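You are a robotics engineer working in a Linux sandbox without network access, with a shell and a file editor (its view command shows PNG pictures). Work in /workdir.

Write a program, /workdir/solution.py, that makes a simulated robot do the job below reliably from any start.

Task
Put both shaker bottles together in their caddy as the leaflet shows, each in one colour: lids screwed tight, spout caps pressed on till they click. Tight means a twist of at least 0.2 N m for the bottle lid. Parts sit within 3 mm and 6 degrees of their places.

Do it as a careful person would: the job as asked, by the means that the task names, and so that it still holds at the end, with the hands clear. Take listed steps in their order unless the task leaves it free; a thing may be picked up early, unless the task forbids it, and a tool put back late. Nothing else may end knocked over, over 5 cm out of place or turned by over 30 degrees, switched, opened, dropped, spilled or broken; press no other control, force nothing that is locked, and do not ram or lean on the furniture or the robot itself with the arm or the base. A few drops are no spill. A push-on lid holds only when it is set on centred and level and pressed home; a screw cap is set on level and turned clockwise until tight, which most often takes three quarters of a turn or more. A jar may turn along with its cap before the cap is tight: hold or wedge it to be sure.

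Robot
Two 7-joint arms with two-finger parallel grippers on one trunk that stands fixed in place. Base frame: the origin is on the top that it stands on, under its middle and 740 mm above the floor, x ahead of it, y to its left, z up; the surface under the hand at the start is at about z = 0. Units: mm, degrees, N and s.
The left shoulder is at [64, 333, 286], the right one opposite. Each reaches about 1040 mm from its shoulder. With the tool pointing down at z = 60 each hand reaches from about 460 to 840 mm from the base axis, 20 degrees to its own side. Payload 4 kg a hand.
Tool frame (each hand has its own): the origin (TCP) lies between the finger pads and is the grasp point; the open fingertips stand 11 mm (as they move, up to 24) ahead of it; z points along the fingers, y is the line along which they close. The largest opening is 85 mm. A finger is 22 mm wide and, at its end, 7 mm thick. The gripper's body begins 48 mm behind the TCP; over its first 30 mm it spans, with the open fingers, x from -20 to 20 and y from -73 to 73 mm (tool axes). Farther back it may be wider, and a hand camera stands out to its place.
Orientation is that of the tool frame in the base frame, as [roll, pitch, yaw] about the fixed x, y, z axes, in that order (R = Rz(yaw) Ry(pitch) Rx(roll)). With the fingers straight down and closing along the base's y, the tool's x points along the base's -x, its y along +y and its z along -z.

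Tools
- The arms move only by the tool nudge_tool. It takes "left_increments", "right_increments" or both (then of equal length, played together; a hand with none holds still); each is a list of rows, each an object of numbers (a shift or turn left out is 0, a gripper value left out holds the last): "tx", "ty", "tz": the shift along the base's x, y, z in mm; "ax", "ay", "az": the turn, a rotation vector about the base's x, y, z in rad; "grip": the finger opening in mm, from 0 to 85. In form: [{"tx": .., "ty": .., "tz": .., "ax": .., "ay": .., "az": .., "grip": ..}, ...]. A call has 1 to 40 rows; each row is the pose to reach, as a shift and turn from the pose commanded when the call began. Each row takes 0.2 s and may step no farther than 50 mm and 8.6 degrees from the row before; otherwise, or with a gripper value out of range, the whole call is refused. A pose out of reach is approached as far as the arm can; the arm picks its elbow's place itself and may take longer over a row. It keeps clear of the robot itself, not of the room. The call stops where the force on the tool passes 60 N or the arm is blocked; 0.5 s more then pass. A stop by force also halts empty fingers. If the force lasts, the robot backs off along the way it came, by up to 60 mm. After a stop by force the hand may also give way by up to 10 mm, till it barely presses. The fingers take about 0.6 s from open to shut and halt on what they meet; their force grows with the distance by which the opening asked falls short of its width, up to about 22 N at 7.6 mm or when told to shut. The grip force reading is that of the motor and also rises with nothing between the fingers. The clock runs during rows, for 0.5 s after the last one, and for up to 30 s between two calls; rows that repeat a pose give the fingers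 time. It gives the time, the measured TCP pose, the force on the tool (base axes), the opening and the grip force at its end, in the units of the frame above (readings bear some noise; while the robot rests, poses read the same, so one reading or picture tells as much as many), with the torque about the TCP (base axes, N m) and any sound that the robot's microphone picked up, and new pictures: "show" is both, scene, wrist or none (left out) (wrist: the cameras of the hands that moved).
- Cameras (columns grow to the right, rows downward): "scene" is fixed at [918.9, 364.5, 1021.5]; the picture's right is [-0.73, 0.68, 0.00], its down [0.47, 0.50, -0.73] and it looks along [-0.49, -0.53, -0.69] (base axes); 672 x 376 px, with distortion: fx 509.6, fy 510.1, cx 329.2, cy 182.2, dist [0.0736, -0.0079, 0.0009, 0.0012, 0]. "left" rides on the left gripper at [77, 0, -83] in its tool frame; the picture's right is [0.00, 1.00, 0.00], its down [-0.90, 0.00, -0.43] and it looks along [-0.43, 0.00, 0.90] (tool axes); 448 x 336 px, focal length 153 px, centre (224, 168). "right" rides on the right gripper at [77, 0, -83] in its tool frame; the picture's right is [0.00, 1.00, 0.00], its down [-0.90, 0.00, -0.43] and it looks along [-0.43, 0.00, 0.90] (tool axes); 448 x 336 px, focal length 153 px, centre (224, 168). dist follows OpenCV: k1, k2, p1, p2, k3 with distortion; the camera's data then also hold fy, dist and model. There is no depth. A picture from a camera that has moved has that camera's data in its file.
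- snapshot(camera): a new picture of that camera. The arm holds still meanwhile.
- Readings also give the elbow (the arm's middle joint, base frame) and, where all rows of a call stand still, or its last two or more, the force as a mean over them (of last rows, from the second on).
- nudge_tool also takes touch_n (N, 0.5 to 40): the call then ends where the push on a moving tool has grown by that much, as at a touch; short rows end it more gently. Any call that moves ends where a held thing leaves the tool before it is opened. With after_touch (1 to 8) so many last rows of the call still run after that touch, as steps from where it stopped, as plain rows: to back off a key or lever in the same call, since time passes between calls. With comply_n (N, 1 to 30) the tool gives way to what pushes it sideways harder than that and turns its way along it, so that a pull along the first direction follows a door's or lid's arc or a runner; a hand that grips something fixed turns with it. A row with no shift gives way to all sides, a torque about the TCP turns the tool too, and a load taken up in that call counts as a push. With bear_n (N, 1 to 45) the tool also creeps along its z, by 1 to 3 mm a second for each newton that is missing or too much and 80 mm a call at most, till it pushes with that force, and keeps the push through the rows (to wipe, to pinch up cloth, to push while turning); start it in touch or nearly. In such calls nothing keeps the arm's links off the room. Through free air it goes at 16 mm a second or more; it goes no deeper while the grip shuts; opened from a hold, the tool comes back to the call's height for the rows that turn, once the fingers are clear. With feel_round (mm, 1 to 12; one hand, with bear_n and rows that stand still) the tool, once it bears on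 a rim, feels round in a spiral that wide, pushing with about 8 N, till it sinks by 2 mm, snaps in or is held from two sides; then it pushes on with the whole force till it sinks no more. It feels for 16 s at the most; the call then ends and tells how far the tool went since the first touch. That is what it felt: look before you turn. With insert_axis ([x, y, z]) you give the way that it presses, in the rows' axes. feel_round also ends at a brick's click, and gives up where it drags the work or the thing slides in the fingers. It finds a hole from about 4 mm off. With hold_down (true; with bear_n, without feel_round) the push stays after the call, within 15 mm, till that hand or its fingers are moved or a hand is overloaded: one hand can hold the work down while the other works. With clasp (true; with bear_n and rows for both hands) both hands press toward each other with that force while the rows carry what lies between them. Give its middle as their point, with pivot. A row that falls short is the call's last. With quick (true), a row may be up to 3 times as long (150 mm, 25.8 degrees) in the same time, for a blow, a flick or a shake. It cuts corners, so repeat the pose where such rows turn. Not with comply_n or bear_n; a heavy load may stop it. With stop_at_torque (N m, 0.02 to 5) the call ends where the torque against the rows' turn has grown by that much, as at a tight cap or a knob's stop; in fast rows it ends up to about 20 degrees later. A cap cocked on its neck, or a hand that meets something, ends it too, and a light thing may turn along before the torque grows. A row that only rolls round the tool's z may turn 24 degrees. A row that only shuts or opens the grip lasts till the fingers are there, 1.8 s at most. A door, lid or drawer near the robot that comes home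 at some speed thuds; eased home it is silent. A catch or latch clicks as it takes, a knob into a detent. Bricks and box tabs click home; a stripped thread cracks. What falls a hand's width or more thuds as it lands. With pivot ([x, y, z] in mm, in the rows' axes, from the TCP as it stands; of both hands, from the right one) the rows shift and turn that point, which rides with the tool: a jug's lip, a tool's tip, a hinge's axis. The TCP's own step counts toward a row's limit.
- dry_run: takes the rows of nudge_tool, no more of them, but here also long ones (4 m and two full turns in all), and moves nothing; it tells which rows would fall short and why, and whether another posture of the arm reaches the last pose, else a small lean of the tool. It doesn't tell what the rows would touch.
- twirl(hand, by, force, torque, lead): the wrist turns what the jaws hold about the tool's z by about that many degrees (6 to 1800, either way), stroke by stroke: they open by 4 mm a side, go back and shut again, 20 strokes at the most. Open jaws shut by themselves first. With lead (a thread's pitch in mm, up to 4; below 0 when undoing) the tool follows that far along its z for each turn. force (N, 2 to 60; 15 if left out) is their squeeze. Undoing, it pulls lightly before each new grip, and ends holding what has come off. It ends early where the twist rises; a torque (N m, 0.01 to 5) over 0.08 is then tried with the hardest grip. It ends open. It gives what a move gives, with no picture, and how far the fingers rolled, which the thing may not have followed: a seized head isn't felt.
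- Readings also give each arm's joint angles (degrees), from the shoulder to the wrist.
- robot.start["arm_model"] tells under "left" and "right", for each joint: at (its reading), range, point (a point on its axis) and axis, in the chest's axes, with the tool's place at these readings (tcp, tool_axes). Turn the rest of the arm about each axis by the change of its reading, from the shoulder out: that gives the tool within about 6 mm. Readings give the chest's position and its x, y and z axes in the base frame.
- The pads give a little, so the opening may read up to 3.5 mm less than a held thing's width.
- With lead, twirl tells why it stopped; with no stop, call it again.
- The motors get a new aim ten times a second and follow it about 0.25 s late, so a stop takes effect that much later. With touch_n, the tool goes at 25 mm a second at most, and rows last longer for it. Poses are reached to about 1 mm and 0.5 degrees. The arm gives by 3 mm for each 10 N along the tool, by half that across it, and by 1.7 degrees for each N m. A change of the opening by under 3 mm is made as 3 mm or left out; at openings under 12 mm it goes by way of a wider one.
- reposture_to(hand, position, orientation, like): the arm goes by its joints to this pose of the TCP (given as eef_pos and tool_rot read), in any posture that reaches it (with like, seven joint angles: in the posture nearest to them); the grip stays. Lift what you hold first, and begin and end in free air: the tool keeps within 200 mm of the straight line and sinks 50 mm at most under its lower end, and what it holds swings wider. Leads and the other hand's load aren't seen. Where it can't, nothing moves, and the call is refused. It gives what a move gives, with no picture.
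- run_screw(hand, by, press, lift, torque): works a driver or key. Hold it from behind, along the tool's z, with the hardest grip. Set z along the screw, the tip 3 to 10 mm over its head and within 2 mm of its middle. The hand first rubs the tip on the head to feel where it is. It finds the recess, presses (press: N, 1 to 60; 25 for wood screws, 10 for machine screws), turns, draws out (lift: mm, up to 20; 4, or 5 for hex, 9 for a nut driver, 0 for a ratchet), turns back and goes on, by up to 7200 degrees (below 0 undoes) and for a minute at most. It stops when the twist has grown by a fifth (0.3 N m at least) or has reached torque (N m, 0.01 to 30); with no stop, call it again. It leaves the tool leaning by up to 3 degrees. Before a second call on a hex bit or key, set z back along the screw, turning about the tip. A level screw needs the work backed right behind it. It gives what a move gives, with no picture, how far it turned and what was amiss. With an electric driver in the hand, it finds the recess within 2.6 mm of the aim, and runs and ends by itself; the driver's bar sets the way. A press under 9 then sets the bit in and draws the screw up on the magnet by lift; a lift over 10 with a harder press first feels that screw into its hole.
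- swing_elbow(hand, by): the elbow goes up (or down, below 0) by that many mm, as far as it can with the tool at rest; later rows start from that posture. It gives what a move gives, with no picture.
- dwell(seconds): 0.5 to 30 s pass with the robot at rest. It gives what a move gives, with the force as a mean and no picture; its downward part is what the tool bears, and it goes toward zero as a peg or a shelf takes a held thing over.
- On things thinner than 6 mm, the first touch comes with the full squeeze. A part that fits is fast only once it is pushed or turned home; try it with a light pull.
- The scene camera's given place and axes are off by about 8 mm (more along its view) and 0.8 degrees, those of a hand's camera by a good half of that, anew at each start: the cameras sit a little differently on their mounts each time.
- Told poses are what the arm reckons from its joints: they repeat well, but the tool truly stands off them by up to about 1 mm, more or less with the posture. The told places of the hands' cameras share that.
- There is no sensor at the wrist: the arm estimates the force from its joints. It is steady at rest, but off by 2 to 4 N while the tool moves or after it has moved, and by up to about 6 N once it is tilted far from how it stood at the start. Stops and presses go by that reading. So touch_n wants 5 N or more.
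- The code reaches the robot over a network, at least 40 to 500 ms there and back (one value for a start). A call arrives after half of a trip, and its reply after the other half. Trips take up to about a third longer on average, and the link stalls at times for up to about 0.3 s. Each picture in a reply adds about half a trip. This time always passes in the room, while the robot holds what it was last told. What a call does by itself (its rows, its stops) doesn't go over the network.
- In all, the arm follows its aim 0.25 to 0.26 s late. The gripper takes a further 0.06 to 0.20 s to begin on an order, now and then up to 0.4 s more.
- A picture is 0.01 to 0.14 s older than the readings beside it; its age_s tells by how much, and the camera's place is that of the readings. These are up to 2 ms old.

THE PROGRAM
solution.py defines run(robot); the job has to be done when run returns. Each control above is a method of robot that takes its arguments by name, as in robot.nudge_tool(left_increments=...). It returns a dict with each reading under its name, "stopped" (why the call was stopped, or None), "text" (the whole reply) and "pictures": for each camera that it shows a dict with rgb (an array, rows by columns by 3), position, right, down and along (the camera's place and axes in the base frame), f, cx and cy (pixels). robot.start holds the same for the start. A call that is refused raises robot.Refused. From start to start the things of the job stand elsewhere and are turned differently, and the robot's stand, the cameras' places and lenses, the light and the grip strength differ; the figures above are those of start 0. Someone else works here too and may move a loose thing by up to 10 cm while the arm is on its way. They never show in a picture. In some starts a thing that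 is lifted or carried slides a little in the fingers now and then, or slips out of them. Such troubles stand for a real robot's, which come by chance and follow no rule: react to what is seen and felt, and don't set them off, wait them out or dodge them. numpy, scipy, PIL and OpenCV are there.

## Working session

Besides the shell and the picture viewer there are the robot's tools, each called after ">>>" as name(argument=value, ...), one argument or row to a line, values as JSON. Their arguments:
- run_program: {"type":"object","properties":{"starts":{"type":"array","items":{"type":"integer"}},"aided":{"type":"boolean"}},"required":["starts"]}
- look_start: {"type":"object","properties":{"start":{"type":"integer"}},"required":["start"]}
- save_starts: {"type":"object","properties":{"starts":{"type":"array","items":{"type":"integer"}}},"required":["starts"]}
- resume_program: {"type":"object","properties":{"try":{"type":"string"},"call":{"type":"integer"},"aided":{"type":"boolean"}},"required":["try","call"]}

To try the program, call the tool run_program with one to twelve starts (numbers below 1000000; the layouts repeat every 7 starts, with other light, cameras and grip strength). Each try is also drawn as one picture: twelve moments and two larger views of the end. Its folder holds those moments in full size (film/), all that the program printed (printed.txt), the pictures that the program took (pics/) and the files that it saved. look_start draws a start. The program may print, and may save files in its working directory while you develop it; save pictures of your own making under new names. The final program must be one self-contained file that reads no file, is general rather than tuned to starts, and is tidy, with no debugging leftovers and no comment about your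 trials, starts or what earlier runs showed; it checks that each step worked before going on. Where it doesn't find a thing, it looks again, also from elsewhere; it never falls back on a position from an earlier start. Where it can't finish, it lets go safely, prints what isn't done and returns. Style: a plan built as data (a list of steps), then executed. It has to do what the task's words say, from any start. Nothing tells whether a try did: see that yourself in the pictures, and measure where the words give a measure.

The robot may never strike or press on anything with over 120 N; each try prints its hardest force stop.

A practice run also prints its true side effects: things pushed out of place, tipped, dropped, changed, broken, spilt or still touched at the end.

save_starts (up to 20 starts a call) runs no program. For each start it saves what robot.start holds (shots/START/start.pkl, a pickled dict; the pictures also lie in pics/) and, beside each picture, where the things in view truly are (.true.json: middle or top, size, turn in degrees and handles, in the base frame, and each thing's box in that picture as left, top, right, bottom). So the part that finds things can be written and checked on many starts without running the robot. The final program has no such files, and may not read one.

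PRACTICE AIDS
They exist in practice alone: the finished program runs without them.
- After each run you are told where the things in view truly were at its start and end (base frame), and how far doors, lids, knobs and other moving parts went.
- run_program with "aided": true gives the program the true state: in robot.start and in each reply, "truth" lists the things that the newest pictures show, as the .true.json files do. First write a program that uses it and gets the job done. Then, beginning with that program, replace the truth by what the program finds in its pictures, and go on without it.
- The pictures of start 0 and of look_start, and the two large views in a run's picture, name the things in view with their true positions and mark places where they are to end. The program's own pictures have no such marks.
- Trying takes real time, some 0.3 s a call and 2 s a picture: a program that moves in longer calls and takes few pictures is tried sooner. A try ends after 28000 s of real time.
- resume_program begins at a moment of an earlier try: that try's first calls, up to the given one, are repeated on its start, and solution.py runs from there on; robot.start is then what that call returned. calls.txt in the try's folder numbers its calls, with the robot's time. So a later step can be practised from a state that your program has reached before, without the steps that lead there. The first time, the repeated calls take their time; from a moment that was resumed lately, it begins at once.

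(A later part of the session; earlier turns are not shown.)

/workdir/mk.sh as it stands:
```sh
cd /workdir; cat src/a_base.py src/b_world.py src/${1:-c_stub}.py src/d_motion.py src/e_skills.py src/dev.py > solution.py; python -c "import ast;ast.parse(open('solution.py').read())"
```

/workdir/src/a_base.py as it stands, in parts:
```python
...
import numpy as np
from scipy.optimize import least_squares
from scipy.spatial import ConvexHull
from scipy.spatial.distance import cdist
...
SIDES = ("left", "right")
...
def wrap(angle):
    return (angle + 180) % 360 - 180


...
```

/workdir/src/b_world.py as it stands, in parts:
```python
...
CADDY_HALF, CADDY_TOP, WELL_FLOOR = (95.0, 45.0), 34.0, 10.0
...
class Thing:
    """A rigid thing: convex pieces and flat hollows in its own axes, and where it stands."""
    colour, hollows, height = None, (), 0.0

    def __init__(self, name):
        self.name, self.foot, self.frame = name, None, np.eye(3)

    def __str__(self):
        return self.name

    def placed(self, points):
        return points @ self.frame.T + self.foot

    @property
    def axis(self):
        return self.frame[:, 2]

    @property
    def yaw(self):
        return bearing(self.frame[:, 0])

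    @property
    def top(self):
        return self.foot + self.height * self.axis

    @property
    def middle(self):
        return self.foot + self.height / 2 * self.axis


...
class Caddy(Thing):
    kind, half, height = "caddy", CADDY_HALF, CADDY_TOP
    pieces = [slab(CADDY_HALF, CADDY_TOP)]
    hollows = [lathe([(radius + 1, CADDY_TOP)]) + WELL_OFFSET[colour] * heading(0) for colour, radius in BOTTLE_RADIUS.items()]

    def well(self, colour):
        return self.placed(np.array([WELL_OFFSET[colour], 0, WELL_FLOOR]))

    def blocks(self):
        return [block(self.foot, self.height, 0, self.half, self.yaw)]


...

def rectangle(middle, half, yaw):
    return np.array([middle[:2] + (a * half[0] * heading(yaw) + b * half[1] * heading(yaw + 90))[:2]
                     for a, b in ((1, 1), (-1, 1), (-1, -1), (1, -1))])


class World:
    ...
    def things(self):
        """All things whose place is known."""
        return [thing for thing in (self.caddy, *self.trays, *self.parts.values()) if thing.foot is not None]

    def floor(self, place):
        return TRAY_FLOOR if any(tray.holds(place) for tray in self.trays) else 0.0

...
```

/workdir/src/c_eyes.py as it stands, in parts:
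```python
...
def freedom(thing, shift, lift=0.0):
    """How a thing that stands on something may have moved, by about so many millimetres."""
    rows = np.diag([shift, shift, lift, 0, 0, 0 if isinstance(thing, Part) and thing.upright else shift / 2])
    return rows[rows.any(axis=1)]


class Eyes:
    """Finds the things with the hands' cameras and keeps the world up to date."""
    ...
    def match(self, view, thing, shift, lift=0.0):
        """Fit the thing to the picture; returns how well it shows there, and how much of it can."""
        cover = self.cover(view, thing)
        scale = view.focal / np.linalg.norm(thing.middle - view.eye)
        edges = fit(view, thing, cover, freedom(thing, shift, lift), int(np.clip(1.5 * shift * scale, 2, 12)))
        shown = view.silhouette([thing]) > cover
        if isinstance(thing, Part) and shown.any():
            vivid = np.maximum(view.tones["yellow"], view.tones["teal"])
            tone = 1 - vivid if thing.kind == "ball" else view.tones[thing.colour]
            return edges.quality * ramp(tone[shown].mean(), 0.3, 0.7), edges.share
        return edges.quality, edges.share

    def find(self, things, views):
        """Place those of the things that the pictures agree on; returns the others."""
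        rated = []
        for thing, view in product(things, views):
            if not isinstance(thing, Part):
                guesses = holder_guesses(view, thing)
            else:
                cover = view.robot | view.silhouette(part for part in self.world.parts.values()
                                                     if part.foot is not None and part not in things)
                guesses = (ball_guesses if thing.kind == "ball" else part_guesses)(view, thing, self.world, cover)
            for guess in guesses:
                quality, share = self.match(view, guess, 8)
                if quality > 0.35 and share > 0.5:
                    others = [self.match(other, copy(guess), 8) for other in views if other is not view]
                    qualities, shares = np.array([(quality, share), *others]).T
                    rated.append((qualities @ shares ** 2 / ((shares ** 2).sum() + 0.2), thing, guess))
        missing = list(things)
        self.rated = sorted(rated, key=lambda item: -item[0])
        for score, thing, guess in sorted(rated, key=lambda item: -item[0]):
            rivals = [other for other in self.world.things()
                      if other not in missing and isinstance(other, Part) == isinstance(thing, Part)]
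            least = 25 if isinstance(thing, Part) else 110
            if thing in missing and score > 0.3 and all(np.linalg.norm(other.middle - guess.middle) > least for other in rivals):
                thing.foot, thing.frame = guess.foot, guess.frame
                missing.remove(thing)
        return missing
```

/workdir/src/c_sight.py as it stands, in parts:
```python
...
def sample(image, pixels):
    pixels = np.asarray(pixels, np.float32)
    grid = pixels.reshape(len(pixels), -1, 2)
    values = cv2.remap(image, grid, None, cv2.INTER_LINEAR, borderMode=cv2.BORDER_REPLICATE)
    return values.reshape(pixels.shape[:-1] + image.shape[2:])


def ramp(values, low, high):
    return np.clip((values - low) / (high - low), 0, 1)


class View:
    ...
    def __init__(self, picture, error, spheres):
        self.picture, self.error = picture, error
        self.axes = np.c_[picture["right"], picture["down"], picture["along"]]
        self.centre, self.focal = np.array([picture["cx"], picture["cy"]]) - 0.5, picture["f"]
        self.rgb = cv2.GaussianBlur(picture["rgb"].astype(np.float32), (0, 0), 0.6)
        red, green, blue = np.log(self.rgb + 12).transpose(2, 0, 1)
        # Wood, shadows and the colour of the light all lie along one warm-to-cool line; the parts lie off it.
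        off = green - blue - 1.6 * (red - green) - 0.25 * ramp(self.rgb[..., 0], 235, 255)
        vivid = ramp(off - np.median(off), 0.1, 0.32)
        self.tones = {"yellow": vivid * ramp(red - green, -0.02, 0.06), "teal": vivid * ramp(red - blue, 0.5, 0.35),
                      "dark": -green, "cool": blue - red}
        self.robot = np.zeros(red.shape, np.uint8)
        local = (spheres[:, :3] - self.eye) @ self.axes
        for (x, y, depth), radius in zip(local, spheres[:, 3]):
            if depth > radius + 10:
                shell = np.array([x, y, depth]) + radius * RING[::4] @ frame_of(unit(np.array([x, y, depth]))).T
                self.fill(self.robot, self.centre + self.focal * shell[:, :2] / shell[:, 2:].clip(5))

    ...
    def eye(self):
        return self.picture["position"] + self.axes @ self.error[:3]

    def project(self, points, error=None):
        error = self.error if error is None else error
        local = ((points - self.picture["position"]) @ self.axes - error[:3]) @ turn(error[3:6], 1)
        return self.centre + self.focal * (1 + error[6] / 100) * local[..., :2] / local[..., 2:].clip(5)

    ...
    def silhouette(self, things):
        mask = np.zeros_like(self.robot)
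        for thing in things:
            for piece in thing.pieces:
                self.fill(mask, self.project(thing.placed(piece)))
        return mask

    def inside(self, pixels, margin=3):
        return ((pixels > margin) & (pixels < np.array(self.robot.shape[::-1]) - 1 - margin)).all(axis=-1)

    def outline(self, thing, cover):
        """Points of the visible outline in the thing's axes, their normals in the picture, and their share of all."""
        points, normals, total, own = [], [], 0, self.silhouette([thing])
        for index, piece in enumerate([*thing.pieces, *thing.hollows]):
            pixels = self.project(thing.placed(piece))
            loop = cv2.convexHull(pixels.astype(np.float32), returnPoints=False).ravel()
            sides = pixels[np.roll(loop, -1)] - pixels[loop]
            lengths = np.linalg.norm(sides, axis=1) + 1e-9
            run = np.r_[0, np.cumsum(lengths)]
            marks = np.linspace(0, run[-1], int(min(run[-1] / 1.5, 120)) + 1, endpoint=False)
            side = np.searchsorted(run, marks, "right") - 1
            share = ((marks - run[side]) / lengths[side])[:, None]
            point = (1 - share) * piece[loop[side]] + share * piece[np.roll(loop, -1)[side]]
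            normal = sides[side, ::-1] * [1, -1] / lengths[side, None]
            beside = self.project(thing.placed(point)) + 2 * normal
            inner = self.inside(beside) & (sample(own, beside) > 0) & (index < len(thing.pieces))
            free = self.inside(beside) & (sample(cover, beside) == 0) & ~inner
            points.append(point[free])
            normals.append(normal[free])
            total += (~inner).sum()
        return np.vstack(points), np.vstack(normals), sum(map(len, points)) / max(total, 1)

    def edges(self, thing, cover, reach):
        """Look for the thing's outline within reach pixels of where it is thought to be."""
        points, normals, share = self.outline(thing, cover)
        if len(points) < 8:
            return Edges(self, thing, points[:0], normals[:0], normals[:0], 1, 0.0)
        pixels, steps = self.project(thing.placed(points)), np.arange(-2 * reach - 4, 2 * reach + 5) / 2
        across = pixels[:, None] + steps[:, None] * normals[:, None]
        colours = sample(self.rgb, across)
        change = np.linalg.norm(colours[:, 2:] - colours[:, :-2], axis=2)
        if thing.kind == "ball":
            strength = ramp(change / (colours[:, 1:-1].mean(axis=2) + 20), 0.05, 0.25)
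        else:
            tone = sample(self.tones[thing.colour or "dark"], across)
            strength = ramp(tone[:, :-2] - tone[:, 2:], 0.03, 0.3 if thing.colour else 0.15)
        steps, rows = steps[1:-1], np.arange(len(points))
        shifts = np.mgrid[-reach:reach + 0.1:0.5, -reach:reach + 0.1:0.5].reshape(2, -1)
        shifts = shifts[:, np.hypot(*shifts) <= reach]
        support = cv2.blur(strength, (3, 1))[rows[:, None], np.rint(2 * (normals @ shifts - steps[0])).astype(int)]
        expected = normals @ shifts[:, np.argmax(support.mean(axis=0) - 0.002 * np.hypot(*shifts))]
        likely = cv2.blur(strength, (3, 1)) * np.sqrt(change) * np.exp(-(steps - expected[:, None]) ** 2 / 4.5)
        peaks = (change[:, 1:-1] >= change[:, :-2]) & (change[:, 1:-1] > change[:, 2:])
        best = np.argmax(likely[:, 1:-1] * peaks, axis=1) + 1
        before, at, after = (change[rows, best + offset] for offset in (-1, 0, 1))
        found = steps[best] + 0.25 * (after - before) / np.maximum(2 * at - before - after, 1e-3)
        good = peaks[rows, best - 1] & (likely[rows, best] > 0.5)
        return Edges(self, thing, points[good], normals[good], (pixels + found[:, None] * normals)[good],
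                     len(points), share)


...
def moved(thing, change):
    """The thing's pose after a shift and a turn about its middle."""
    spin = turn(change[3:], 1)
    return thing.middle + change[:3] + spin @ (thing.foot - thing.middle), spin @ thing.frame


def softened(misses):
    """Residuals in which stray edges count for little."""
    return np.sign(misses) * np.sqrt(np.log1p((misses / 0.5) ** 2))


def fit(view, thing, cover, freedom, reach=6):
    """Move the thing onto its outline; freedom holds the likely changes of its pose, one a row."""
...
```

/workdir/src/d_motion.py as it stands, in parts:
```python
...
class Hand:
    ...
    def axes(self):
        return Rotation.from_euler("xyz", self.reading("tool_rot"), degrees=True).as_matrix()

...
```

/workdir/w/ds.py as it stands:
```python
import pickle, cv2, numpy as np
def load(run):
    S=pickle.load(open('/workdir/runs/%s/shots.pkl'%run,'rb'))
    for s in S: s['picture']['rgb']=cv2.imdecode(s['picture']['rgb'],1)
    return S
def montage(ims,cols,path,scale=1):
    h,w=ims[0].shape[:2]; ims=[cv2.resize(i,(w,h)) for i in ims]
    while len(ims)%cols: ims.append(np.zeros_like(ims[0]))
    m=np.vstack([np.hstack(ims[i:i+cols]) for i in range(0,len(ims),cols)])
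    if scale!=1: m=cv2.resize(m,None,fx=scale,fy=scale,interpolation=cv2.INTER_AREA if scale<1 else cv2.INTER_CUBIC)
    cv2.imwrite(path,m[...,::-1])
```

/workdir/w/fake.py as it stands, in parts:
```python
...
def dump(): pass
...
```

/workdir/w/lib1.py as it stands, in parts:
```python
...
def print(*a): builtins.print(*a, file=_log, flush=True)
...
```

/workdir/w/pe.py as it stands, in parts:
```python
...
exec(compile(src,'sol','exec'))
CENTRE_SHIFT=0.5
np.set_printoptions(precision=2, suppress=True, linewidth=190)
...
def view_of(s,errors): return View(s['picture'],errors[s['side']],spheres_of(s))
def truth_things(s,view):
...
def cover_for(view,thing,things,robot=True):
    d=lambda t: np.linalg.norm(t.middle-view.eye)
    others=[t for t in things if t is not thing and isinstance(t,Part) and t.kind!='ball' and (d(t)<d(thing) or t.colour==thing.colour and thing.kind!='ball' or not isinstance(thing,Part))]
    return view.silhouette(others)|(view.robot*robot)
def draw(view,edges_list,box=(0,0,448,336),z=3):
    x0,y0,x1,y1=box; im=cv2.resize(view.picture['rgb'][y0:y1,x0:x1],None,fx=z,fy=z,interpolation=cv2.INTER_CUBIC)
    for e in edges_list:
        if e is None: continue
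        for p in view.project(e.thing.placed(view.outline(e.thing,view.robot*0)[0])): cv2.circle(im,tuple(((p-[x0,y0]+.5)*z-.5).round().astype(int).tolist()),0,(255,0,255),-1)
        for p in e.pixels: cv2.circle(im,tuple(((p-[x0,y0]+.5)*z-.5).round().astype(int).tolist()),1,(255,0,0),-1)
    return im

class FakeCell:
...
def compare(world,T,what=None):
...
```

View /workdir/w/a.png

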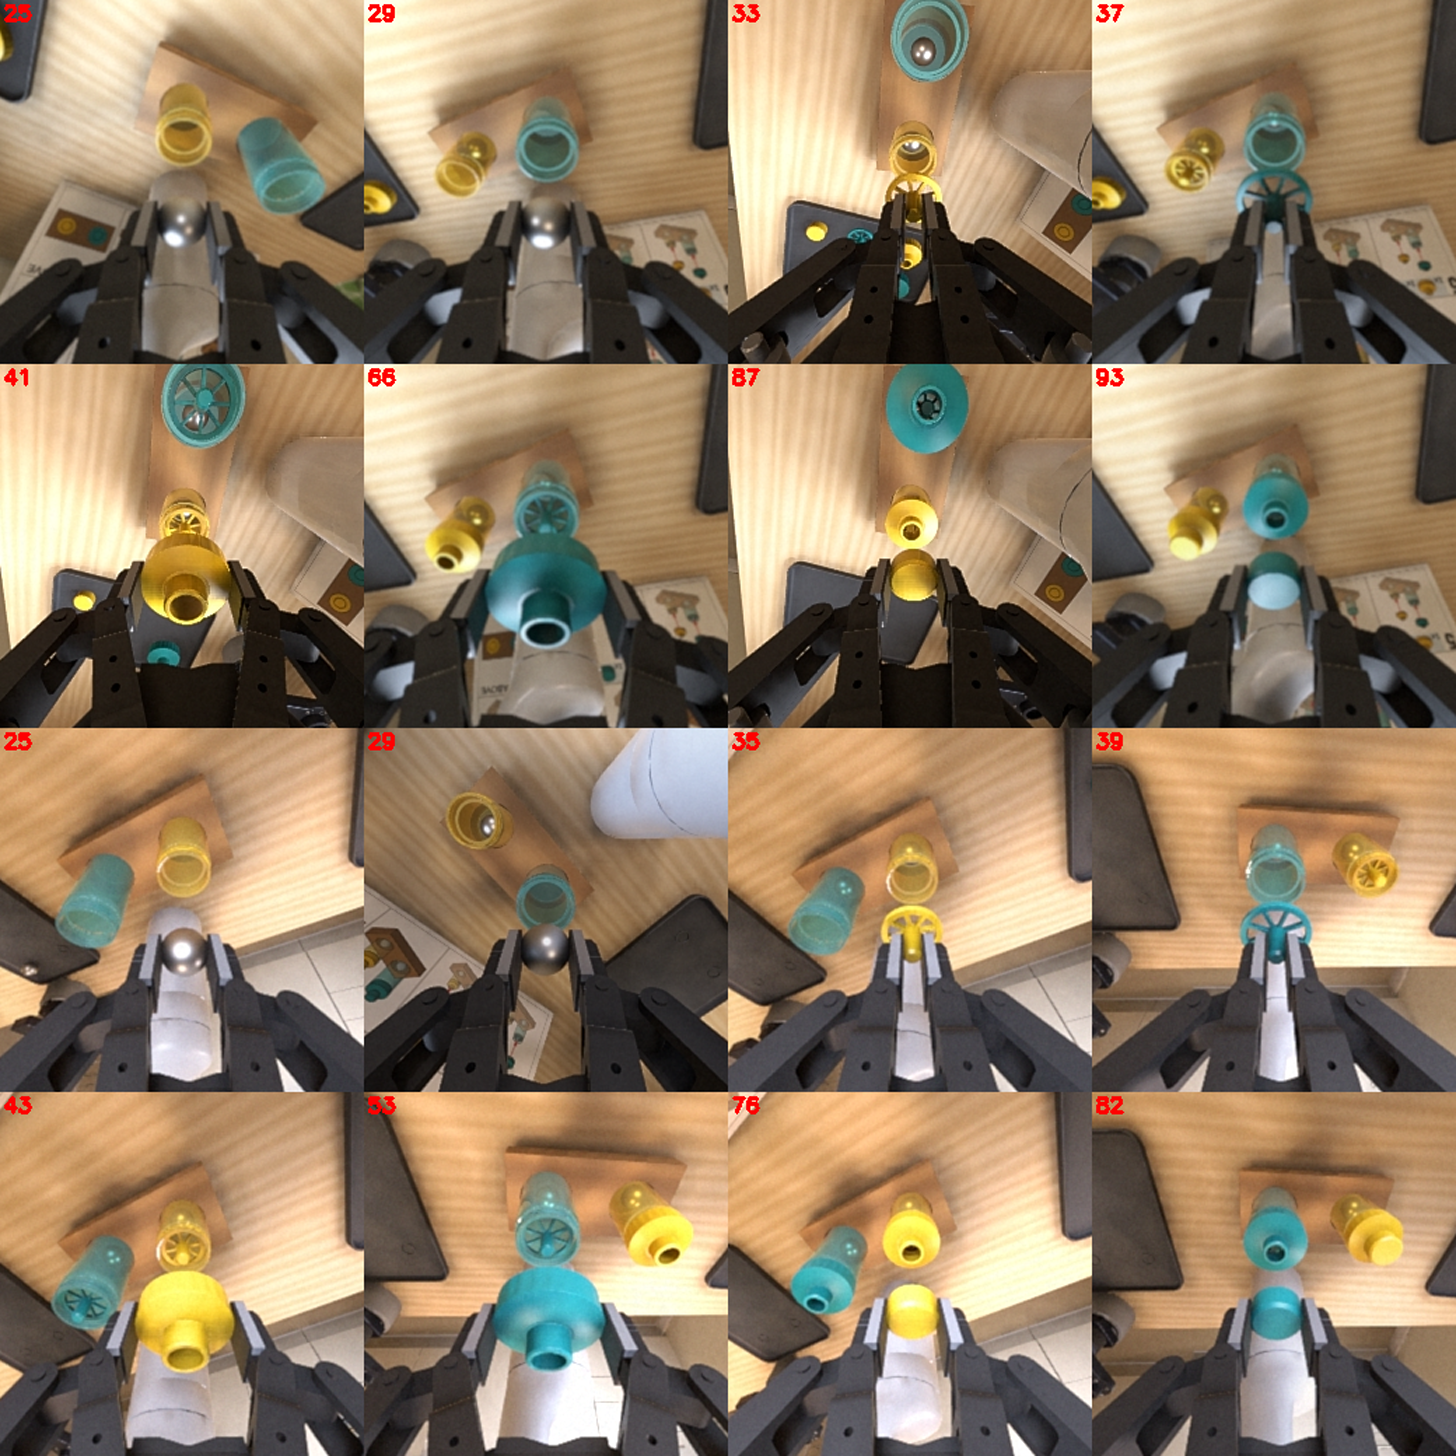

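```bash
cd /workdir; python - <<'E'
p='src/c_eyes.py'; s=open(p).read()
a=s.index('        shown = view.silhouette([thing]) > cover\n        if isinstance(thing, Part) and shown.any()')
b=s.index('    def find(')
s=s[:a]+'''        return edges.quality * view.hue(thing, cover), edges.share

'''+s[b:]
s=s.replace('''                    rated.append((qualities @ shares ** 2 / ((shares ** 2).sum() + 0.2), thing, guess))
''','''                    score = qualities @ shares ** 2 / ((shares ** 2).sum() + 0.2)
                    rated.append((score * self.likelihood(thing, guess), thing, guess))
''')
s=s.replace('''    def find(''','''    def likelihood(self, thing, guess):
        """Parts start out on the trays, and stay near to where they were."""
        if thing.foot is not None:
            return 1 - 0.5 * ramp(np.linalg.norm((guess.foot - thing.foot)[:2]), 120, 400)
        return 1.0 if not isinstance(thing, Part) or self.world.floor(guess.middle) else 0.5

    def find(''')
s+='''
    def calibrate(self, side, views):
        """Find the camera's true place on the hand from near views of the same things."""
        error = self.errors[side]
        for reach in (8, 2, 1):
            sightings = []
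            for thing in self.world.things():
                if thing.kind in ("bottle", "ball"):
                    continue
                found = []
                for view in views:
                    guess, cover = copy(thing), self.cover(view, thing)
                    edges = fit(view, guess, cover, freedom(thing, reach), reach)
                    if edges.quality > 0.5 and edges.share > 0.5 and np.linalg.norm(thing.middle - view.eye) < 380:
                        found.append(edges)
                if found:
                    sightings.append((thing, found))

            def poses(x):
                return [moved(thing, row @ np.eye(6)[[0, 1, 5]]) for (thing, _), row in zip(sightings, x[7:].reshape(-1, 3))]

            def residuals(x):
                misses = [edges.misses(pose, x[:7]) for pose, (_, found) in zip(poses(x), sightings) for edges in found]
                return np.r_[np.concatenate(misses), x[:7] / PRIOR, x[7:] / 10]

            start = np.r_[error, np.zeros(3 * len(sightings))]
            best = least_squares(residuals, start, loss="soft_l1", f_scale=0.3, max_nfev=15).x
            error[:] = best[:7]
            for (thing, _), pose in zip(sightings, poses(best)):
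                thing.foot, thing.frame = pose
        return np.median(abs(residuals(best)))
PRIOR = np.array([2, 2, 3, 0.2, 0.2, 0.2, 0.2])
'''
open(p,'w').write(s)
p='src/c_sight.py'; s=open(p).read()
s=s.replace('''    def inside(self''','''    def hue(self, thing, cover):
        """How well the thing's colour fills its outline without reaching beyond it, from 0 to 1."""
        own = self.silhouette([thing])
        within, around = own > cover, cv2.dilate(own, np.ones((9, 9))) > cv2.dilate(own, np.ones((3, 3))) | cover
        if not (thing.colour and within.any() and around.any()):
            return 1.0
        if thing.kind == "ball":
            return ramp(np.maximum(self.tones["yellow"], self.tones["teal"])[within].mean(), 0.7, 0.3)
        tone = self.tones[thing.colour]
        return ramp(tone[within].mean() - tone[around].mean(), 0.2, 0.6)

    def inside(self''')
open(p,'w').write(s)
E
cd w; cat > q2.py <<'E'
from pe import *
REF=pickle.load(open('ref.pkl','rb')); OUT={}
for run in sys.argv[1:]:
    S=load(run); e=Eyes(FakeCell()); w=e.world; SV=[s for s in S if s['tag']=='survey']; V=[view_of(s,e.errors) for s in SV]
    T=sum([truth_things(s,v) for s,v in zip(SV,V)],[])
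    for group in ([*w.trays],[w.caddy],[p for p in w.parts.values() if p.kind!='ball'],[p for p in w.parts.values() if p.kind=='ball']):
        e.find(group,V)
        ok=lambda g: any(np.linalg.norm(t.foot-g.foot)<20 and (t.name==g.name or t.kind==g.kind=='ball') and (g.kind!='caddy' or abs(wrap(t.yaw-g.yaw))<20) for t in T)
        if isinstance(group[0],Part): print('     good',[round(max([s for s,t_,g in e.rated if t_ is th and ok(g)],default=0),2) for th in group],' bad',[(g.name,round(s,2),g.foot.round().tolist()) for s,t_,g in e.rated if not ok(g)][:2])
    print(run,compare(w,T))
    for side in SIDES:
        t=time.time(); r=e.calibrate(side,[view_of(s,e.errors) for s in S if s['tag']=='close' and s['side']==side])
        print(' ',side,'%.1fs'%(time.time()-t),round(r,2),e.errors[side],'ref',REF[run][side]); print('   ',compare(w,T))
    OUT[run]=(e.errors,w)
pickle.dump(OUT,open('cal.pkl','wb'))
E
python q2.py 022_start21 022_start22 022_start23 019_start25 2>&1 | sed 's/np.float64//g'
```

```text
     good [(0.62), (0.63), (0.75), (0.67), (0.54), (0.46), (0.77), (0.29)]  bad [('yellow grid', (0.45), [318.0, -58.0, 4.0]), ('yellow grid', (0.45), [325.0, -57.0, 4.0])]
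     good [(0.5), (0.5)]  bad [('ball for the yellow bottle', (0.18), [-88.0, 21.0, 0.0]), ('ball for the teal bottle', (0.18), [-88.0, 21.0, 0.0])]
022_start21 cad  0.7,-3.2 y-0.6 | tra  -0.9,-6.2 y-0.4 | tra  7.6,-1.5 y0.1 | boty 1.5,-6.1 | bott -3.6,-8.4 | baly 1.3,-0.8 | balt 1.2,-4.0 | griy 5.0,1.4 | grit 3.4,1.7 | lidy 2.7,1.9 | lidt 3.8,3.8 | capy 4.9,0.1 | teal cap MISSING
  left 1.0s 0.16 [ -1.66   5.34 -12.14  -0.29  -0.25  -0.02  -0.23] ref [ -1.47   6.68 -11.4   -0.04  -0.35   0.2   -0.32]
    cad  0.7,-3.2 y-0.6 | tra  -0.9,-6.2 y-0.4 | tra  0.6,0.0 y0.7 | boty 1.5,-6.1 | bott -3.6,-8.4 | baly 1.3,-0.8 | balt 1.2,-4.0 | griy -0.2,0.1 | grit 0.1,-0.5 | lidy -0.4,-0.9 | lidt -0.5,-0.4 | capy 0.3,-0.6 | teal cap MISSING
  right 1.7s 0.28 [ 2.7   3.48  5.42 -0.17 -1.01 -0.03 -0.09] ref [ 0.37  1.79  8.04 -0.4  -0.31 -0.52 -0.94]
    cad  0.7,-3.2 y-0.6 | tra  -0.2,0.0 y-0.8 | tra  -1.1,1.0 y-0.3 | boty 1.5,-6.1 | bott -3.6,-8.4 | baly 1.3,-0.8 | balt 1.2,-4.0 | griy 0.5,0.4 | grit -1.1,-1.1 | lidy -2.3,-0.5 | lidt -0.5,-0.4 | capy -0.3,-2.2 | teal cap MISSING
     good [(0.6), (0.68), (0.83), (0.88), (0.74), (0.64), (0.71), (0.65)]  bad [('yellow cap', (0.64), [222.0, 41.0, 4.0]), ('yellow cap', (0.59), [223.0, 37.0, 4.0])]
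     good [(0.58), (0.58)]  bad [('ball for the yellow bottle', (0.26), [-106.0, -557.0, 0.0]), ('ball for the teal bottle', (0.26), [-106.0, -557.0, 0.0])]
022_start22 cad  -0.9,2.5 y-0.4 | tra  -2.1,-2.2 y-0.5 | tra  2.7,-0.4 y-0.3 | boty 0.5,-3.2 | bott -3.5,-1.9 | baly -3.5,-3.4 | balt -1.2,-5.0 | griy 1.9,1.5 | grit 1.7,0.4 | lidy 2.7,-2.6 | lidt 4.5,-4.1 | capy 2.1,-0.8 | capt 1.2,-0.3
  left 1.8s 0.15 [ 3.17 -1.53  1.85 -0.16  0.01 -0.   -0.03] ref [ 3.42 -0.3   1.84  0.12 -0.08  0.29  0.21]
    cad  0.1,-0.2 y0.1 | tra  -2.1,-2.2 y-0.5 | tra  0.0,0.1 y0.4 | boty 0.5,-3.2 | bott -3.5,-1.9 | baly -3.5,-3.4 | balt -1.2,-5.0 | griy -0.3,1.0 | grit -0.1,0.2 | lidy -0.3,-0.8 | lidt -0.7,-0.3 | capy 0.3,0.1 | capt 0.3,0.5
  right 2.1s 0.15 [-2.57  0.9  -1.03 -0.2   0.05  0.03 -0.07] ref [-3.13  0.23 -0.43 -0.27  0.3  -0.29 -0.61]
    cad  0.1,-0.2 y0.1 | tra  -0.5,-0.4 y-0.5 | tra  -0.9,0.2 y-0.3 | boty 0.5,-3.2 | bott -3.5,-1.9 | baly -3.5,-3.4 | balt -1.2,-5.0 | griy -0.5,0.1 | grit -1.5,-0.1 | lidy -1.7,-0.2 | lidt -0.7,0.3 | capy -1.1,-1.2 | capt -0.3,-1.0
     good [(0.66), (0.64), (0.82), (0.8), (0.78), (0.69), (0.59), (0.6)]  bad [('yellow cap', (0.58), [149.0, -749.0, 4.0]), ('yellow cap', (0.57), [157.0, -747.0, 4.0])]
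     good [(0.54), (0.54)]  bad [('ball for the yellow bottle', (0.23), [451.0, -543.0, 0.0]), ('ball for the teal bottle', (0.23), [451.0, -543.0, 0.0])]
022_start23 cad  2.2,4.2 y0.4 | tra  0.0,-1.6 y0.3 | tra  -0.1,-3.0 y-0.4 | boty 0.5,0.7 | bott 1.1,-1.5 | baly -4.7,-0.2 | balt 1.8,4.5 | griy 3.2,-1.0 | grit 2.2,-2.2 | lidy 3.5,-0.8 | lidt 3.5,-1.4 | capy 3.9,6.6 | capt 4.9,7.8
  left 0.3s 0.26 [ 0.4   3.03  4.87 -0.04 -0.18 -0.04 -0.02] ref [ 2.33  4.57  6.15  0.28 -0.5  -0.1  -1.01]
    cad  2.2,4.2 y0.4 | tra  0.6,0.1 y-0.0 | tra  -0.1,-3.0 y-0.4 | boty 0.5,0.7 | bott 1.1,-1.5 | baly -4.7,-0.2 | balt 1.8,4.5 | griy 3.2,-1.0 | grit 2.2,-2.2 | lidy 3.5,-0.8 | lidt 3.5,-1.4 | capy 3.9,6.6 | capt 4.9,7.8
  right 2.1s 0.2 [-0.82 -2.08  0.83 -0.67  0.12  0.08 -0.89] ref [-0.97 -0.53  1.75 -0.39 -0.12  0.18 -0.72]
    cad  2.2,4.2 y0.4 | tra  -0.0,-0.2 y0.3 | tra  -0.7,-1.5 y-0.2 | boty 0.5,0.7 | bott 1.1,-1.5 | baly -4.7,-0.2 | balt 1.8,4.5 | griy -0.9,-1.2 | grit -0.9,-0.4 | lidy 0.3,-0.2 | lidt 0.3,-1.4 | capy -1.0,-0.6 | capt -0.9,-2.4
     good [(0.69), (0.73), (0.84), (0.75), (0.63), (0.64), (0.77), (0.62)]  bad [('yellow cap', (0.57), [231.0, 36.0, 4.0]), ('yellow cap', (0.56), [230.0, 40.0, 4.0])]
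     good [(0.56), (0.56)]  bad [('ball for the yellow bottle', (0.23), [-80.0, -453.0, 0.0]), ('ball for the teal bottle', (0.23), [-80.0, -453.0, 0.0])]
019_start25 cad  4.0,8.1 y-0.1 | tra  5.1,0.4 y-0.5 | tra  -2.4,3.3 y-0.2 | boty 1.5,0.7 | bott -6.6,-13.6 | baly 6.0,0.9 | balt 4.2,1.8 | griy -4.7,14.3 | grit -4.6,11.9 | lidy 2.3,17.7 | lidt -6.5,15.0 | capy -2.3,10.8 | capt -1.4,12.7
  left 1.5s 0.17 [ 0.21 -0.89 -1.06  0.02 -0.05 -0.01 -0.05] ref [-0.53  0.14  1.14  0.34  0.14 -0.31 -0.75]
    cad  -0.5,0.2 y-0.4 | tra  5.1,0.4 y-0.5 | tra  -0.2,0.2 y-0.3 | boty 1.5,0.7 | bott -6.6,-13.6 | baly 6.0,0.9 | balt 4.2,1.8 | griy 0.3,0.3 | grit -0.1,-0.5 | lidy -1.4,0.5 | lidt -6.5,15.0 | capy 0.4,-0.9 | capt 3.4,-3.0
  right 2.2s 0.22 [ 2.15 -1.38  1.99 -0.02  0.39  0.03  1.56] ref [ 3.24 -2.97  8.5  -0.24  0.18 -0.05 -0.67]
    cad  -0.4,2.2 y-0.0 | tra  -0.5,0.7 y-0.2 | tra  -0.7,-0.8 y-0.1 | boty 1.5,0.7 | bott -6.6,-13.6 | baly 6.0,0.9 | balt 4.2,1.8 | griy -0.2,0.1 | grit -0.1,-1.3 | lidy -2.2,-0.4 | lidt -1.2,0.6 | capy 1.2,-1.2 | capt 0.4,0.1
```

```bash
cd /workdir/w; cat > v4.py <<'E'
from pe import *
REF=pickle.load(open('ref.pkl','rb')); ims=[]
for run,I in (('022_start21',(3,6)),('022_start22',(3,6)),('022_start23',(3,6)),('019_start25',(3,6))):
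    S=load(run)
    for i in I:
        s=S[i]; v=view_of(s,REF[run]); h=s['hands'][s['side']]
        for sg in (-1,1):
            x0=115 if sg<0 else 265; y0=180; z=5
            im=cv2.resize(v.picture['rgb'][y0:y0+70,x0:x0+70],None,fx=z,fy=z,interpolation=cv2.INTER_CUBIC); im=(255*(im/255.)**.6).astype(np.uint8)
            for x in (-11,11):
              for y in (0,7):
                for zz in (11,-26.5):
                    p=v.project(h['place']+h['axes']@np.array([x,sg*(h['opening']/2+y),zz])); cv2.circle(im,tuple(((p-[x0,y0]+.5)*z-.5).round().astype(int).tolist()),2,(255,0,0),-1)
            ims.append(im)
montage(ims,4,'a.png')
E
python v4.py
```

```text
(no output)
```

View /workdir/w/a.png

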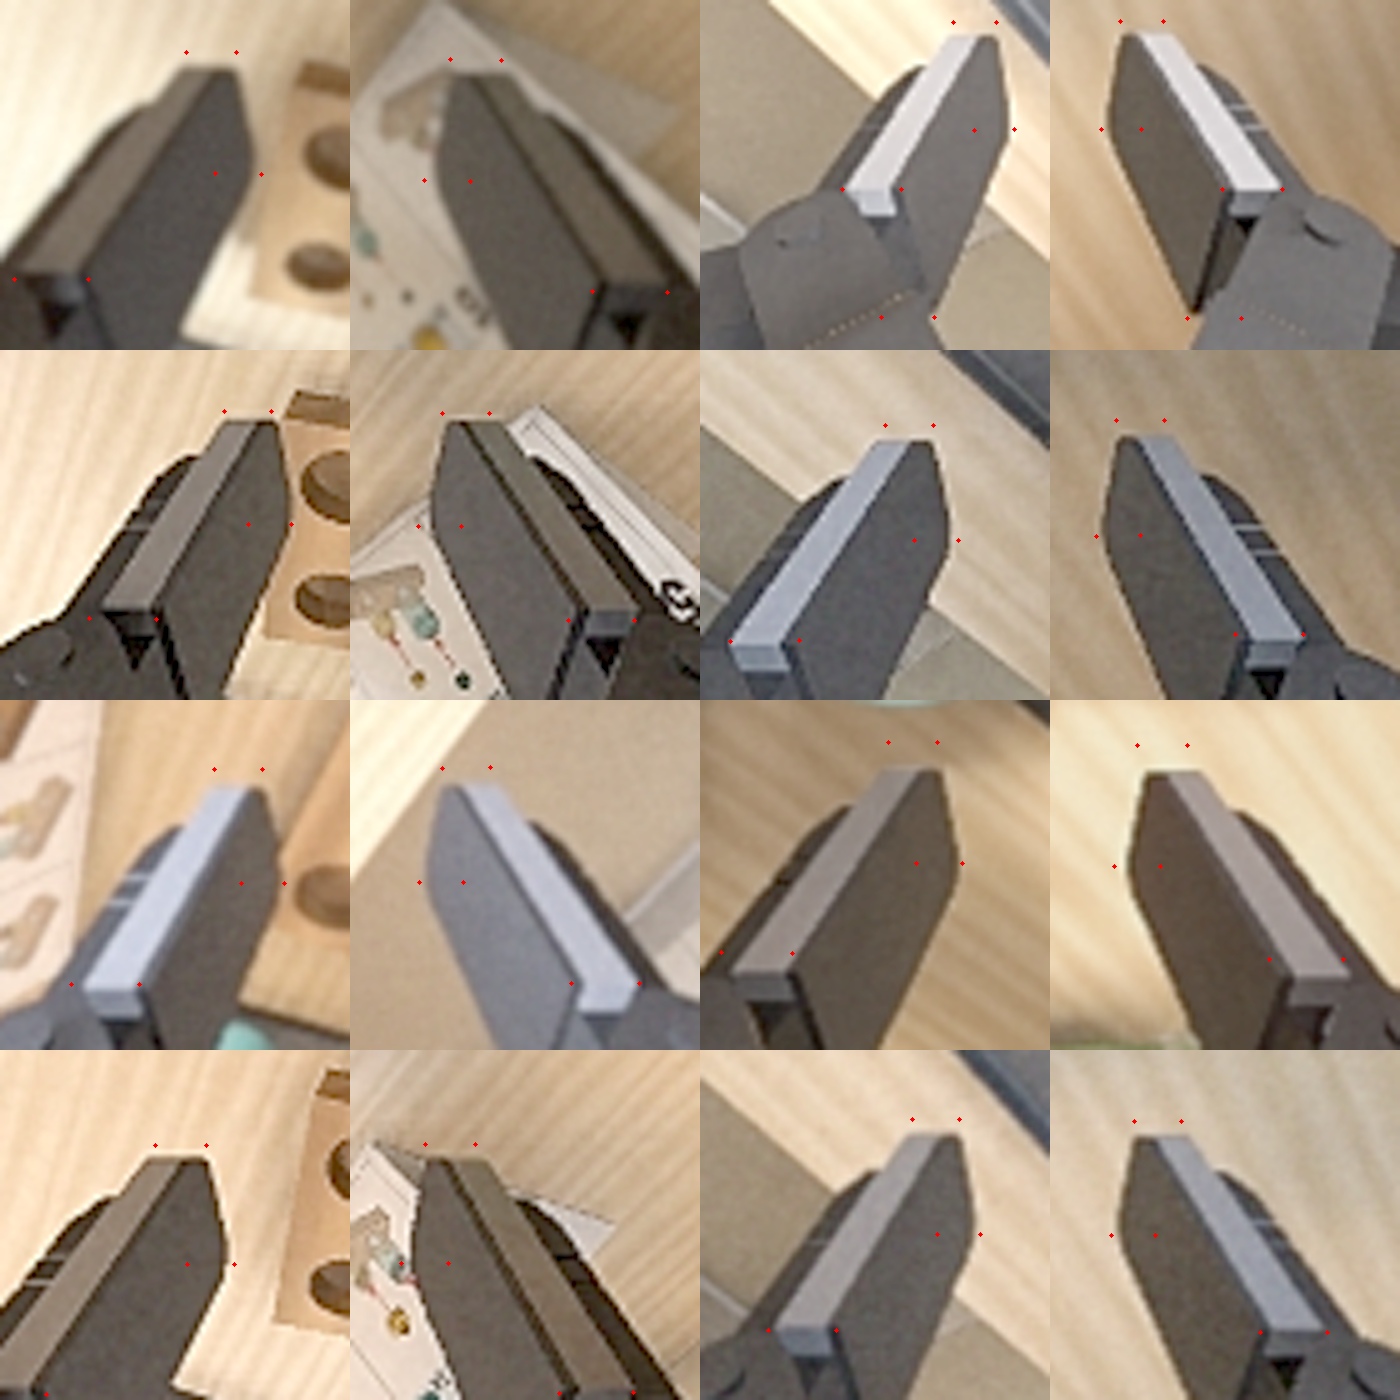

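```bash
cd /workdir; python - <<'E'
p='src/c_sight.py'; s=open(p).read()
a=s.index('def softened('); 
s=s[:a]+'''def solve(misses, size):
    """The change that best removes the misses; each unknown is likely within 1, and stray edges count for little."""
    start, change = misses(np.zeros(size)), np.zeros(size)
    slopes = np.array([100 * (misses(step) - start) for step in np.eye(size) / 100])
    for scale in (3, 2, 1, 0.7, 0.5, 0.5, 0.5):
        weighted = slopes / (1 + ((start + change @ slopes) / scale) ** 2)
        change = np.linalg.solve(weighted @ slopes.T + np.eye(size), -weighted @ start)
    return change


def fit(view, thing, cover, freedom, reach):
    """Move the thing onto its outline; freedom holds the likely changes of its pose, one a row."""
    origin = copy(thing)
    for span in (reach, 2, 1):
        edges = view.edges(thing, cover, span)
        change = solve(lambda x: edges.misses(moved(origin, x @ freedom)), len(freedom))
        thing.foot, thing.frame = moved(origin, change @ freedom)
    return edges
'''
s=s.replace('''"dark": -green, "cool": blue - red}''','''"dark": -green, "grey": blue - red - green}''')
s=s.replace('''self.tones[thing.colour or "dark"]''','''self.tones[thing.colour or thing.tone]''')
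s=s.replace('''            inner = self.inside(beside) & (sample(own, beside) > 0) & (index < len(thing.pieces))
''','''            inner = self.inside(beside) & (sample(own, beside) > 0) & (index < len(thing.pieces))
            inner |= point[:, 2] < thing.buried
''')
open(p,'w').write(s)
p='src/b_world.py'; s=open(p).read()
s=s.replace('colour, hollows, height = None, (), 0.0','colour, tone, hollows, height, buried = None, "grey", (), 0.0, -1.0')
s=s.replace('kind, half, height = "caddy", CADDY_HALF, CADDY_TOP','kind, tone, half, height = "caddy", "dark", CADDY_HALF, CADDY_TOP')
s=s.replace('''def rectangle(''','''class Fingertips(Thing):
    """The ends of the wide-open fingers, in tool axes."""
    kind, buried = "fingertips", 1.0
    pieces = [np.array([(x * width, side * y, z) for x in (-1, 1) for y in (43.3, 49.5)
                        for width, z in ((11, 0), (11, 7.5), (9.5, 9.5))]) for side in (-1, 1)]


def rectangle(''')
open(p,'w').write(s)
p='src/a_base.py'; s=open(p).read()
s=s.replace('from scipy.optimize import least_squares\n','')
open(p,'w').write(s)
p='w/pe.py'; s=open(p).read()
s=s.replace('CENTRE_SHIFT=0.5','from scipy.optimize import least_squares')
open(p,'w').write(s)
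E
cd w; cat > q3.py <<'E'
from pe import *
REF=pickle.load(open('ref.pkl','rb'))
def tips(p):
    yi,yo,zt,w,cz,cw=p
    return [np.array([(x*ww,side*y,z) for x in (-1,1) for y in (yi,yo) for ww,z in ((w,0),(w,zt-cz),(w-cw,zt))]) for side in (-1,1)]
P=np.array([43.3,49.5,9.5,11,2,1.5]); CAMS=[]
for run in REF:
    S=[s for s in load(run) if s['side']!='scene' and s['tag'] not in ('spy','start')]
    for side in SIDES:
        err={k:REF[run][k].copy() for k in SIDES}; V=[(s,view_of(s,err)) for s in S if s['side']==side]
        CAMS.append((run,side,err[side],[(s,v,truth_things(s,v)) for s,v in V]))
PRI=np.array([6,6,8,.5,.5,.5,.5])
for it in range(4):
    Fingertips.pieces=tips(P); ALL=[]
    for run,side,err,V in CAMS:
        E=[];F=[]
        for s,v,T in V:
            h=s['hands'][side]
            if h['opening']>84.5:
                f=Fingertips('t'); f.foot,f.frame=h['place'],h['axes']; F.append(v.edges(f,v.robot*0,4 if it==0 else 2))
            for th in T:
                held=any(h['load'] and np.linalg.norm(h['place']-th.middle)<45 for h in s['hands'].values())
                if getattr(th,'tilt',0) or np.linalg.norm(th.middle-v.eye)>330 or held or th.kind in('bottle','ball') or th.kind=='grid' and th.foot[2]>50 or th.kind=='cap' and th.foot[2]>50: continue
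                e=v.edges(th,cover_for(v,th,T),3 if it==0 else 2)
                if len(e.points)>20: E.append(e)
        e0=err.copy(); nE=sum(len(e.points) for e in E); nF=sum(len(e.points) for e in F); wt=np.sqrt(nE/nF)*.6
        x=least_squares(lambda x: np.r_[np.concatenate([e.misses(None,x) for e in E]),wt*np.concatenate([e.misses(None,x) for e in F])],e0,loss='soft_l1',f_scale=.5).x
        err[:]=x; ALL.append(F)
        if it==3: print(run,side,x,'scene',np.median(abs(np.concatenate([e.misses() for e in E]))).round(2),'tips',np.median(abs(np.concatenate([e.misses() for e in F]))).round(2),nF//len(F),len(F))
        REF[run][side]=err.copy()
    # shape update
    A=[];b=[]
    for F in ALL:
        for e in F[:4]:
            pr=lambda Q:(e.view.project(e.thing.placed(Q))*e.normals).sum(1); Q=e.points; m=e.misses(); sg=np.sign(Q[:,1:2]); inner=(abs(Q[:,1:2])-P[1])/(P[0]-P[1]); top=Q[:,2:3]>P[2]-P[4]-1e-6
            A.append(np.c_[pr(Q+sg*inner*[0,1,0])-pr(Q),pr(Q+sg*(1-inner)*[0,1,0])-pr(Q),pr(Q+top*np.array([0,0,1]))-pr(Q),pr(Q+Q*[1/11,0,0])-pr(Q)]); b.append(m)
    A=np.vstack(A); b=np.concatenate(b); d=least_squares(lambda x:np.r_[A@x+b,x*[1,1,1,30]],np.zeros(4),loss='soft_l1',f_scale=.3).x; P[:4]+=d*1.3; print(P,np.median(abs(b)))
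pickle.dump(REF,open('ref2.pkl','wb'))
ims=[]
for (run,side,err,V),F in zip(CAMS,ALL):
    e=F[0]
    for x0 in (125,275):
        ims.append(draw(e.view,[e],(x0,182,x0+48,230),7))
montage(ims,4,'a.png')
E
python q3.py
```

```text
[42.68 50.11 10.62 10.21  2.    1.5 ] 0.6736209623603323
[42.72 49.88 10.72 10.21  2.    1.5 ] 0.33405385268398596
[42.66 49.91 10.71 10.21  2.    1.5 ] 0.33134386116112574
022_start21 left [ -1.63   6.27 -11.67  -0.13  -0.32   0.27  -0.13] scene 0.3 tips 0.18 55 3
022_start21 right [ 0.59  2.6   8.26 -0.19 -0.37 -0.55 -0.78] scene 0.41 tips 0.39 70 9
022_start22 left [ 3.33 -0.38  1.77  0.12 -0.07  0.32  0.39] scene 0.32 tips 0.31 66 4
022_start22 right [-3.4   1.03 -1.3  -0.09  0.33 -0.27  0.12] scene 0.37 tips 0.38 65 9
022_start23 left [ 0.99  2.7   6.81 -0.03 -0.23 -0.13 -0.93] scene 0.4 tips 0.34 65 3
022_start23 right [-1.28 -1.34  1.24 -0.59 -0.02  0.17 -0.44] scene 0.46 tips 0.42 61 9
019_start25 left [-0.91  0.05  0.59  0.32  0.22 -0.25 -0.4 ] scene 0.3 tips 0.18 66 4
019_start25 right [ 3.42 -2.33  7.94 -0.08  0.15 -0.14 -0.01] scene 0.33 tips 0.34 70 9
[42.66 49.88 10.73 10.22  2.    1.5 ] 0.3417907835443128
```

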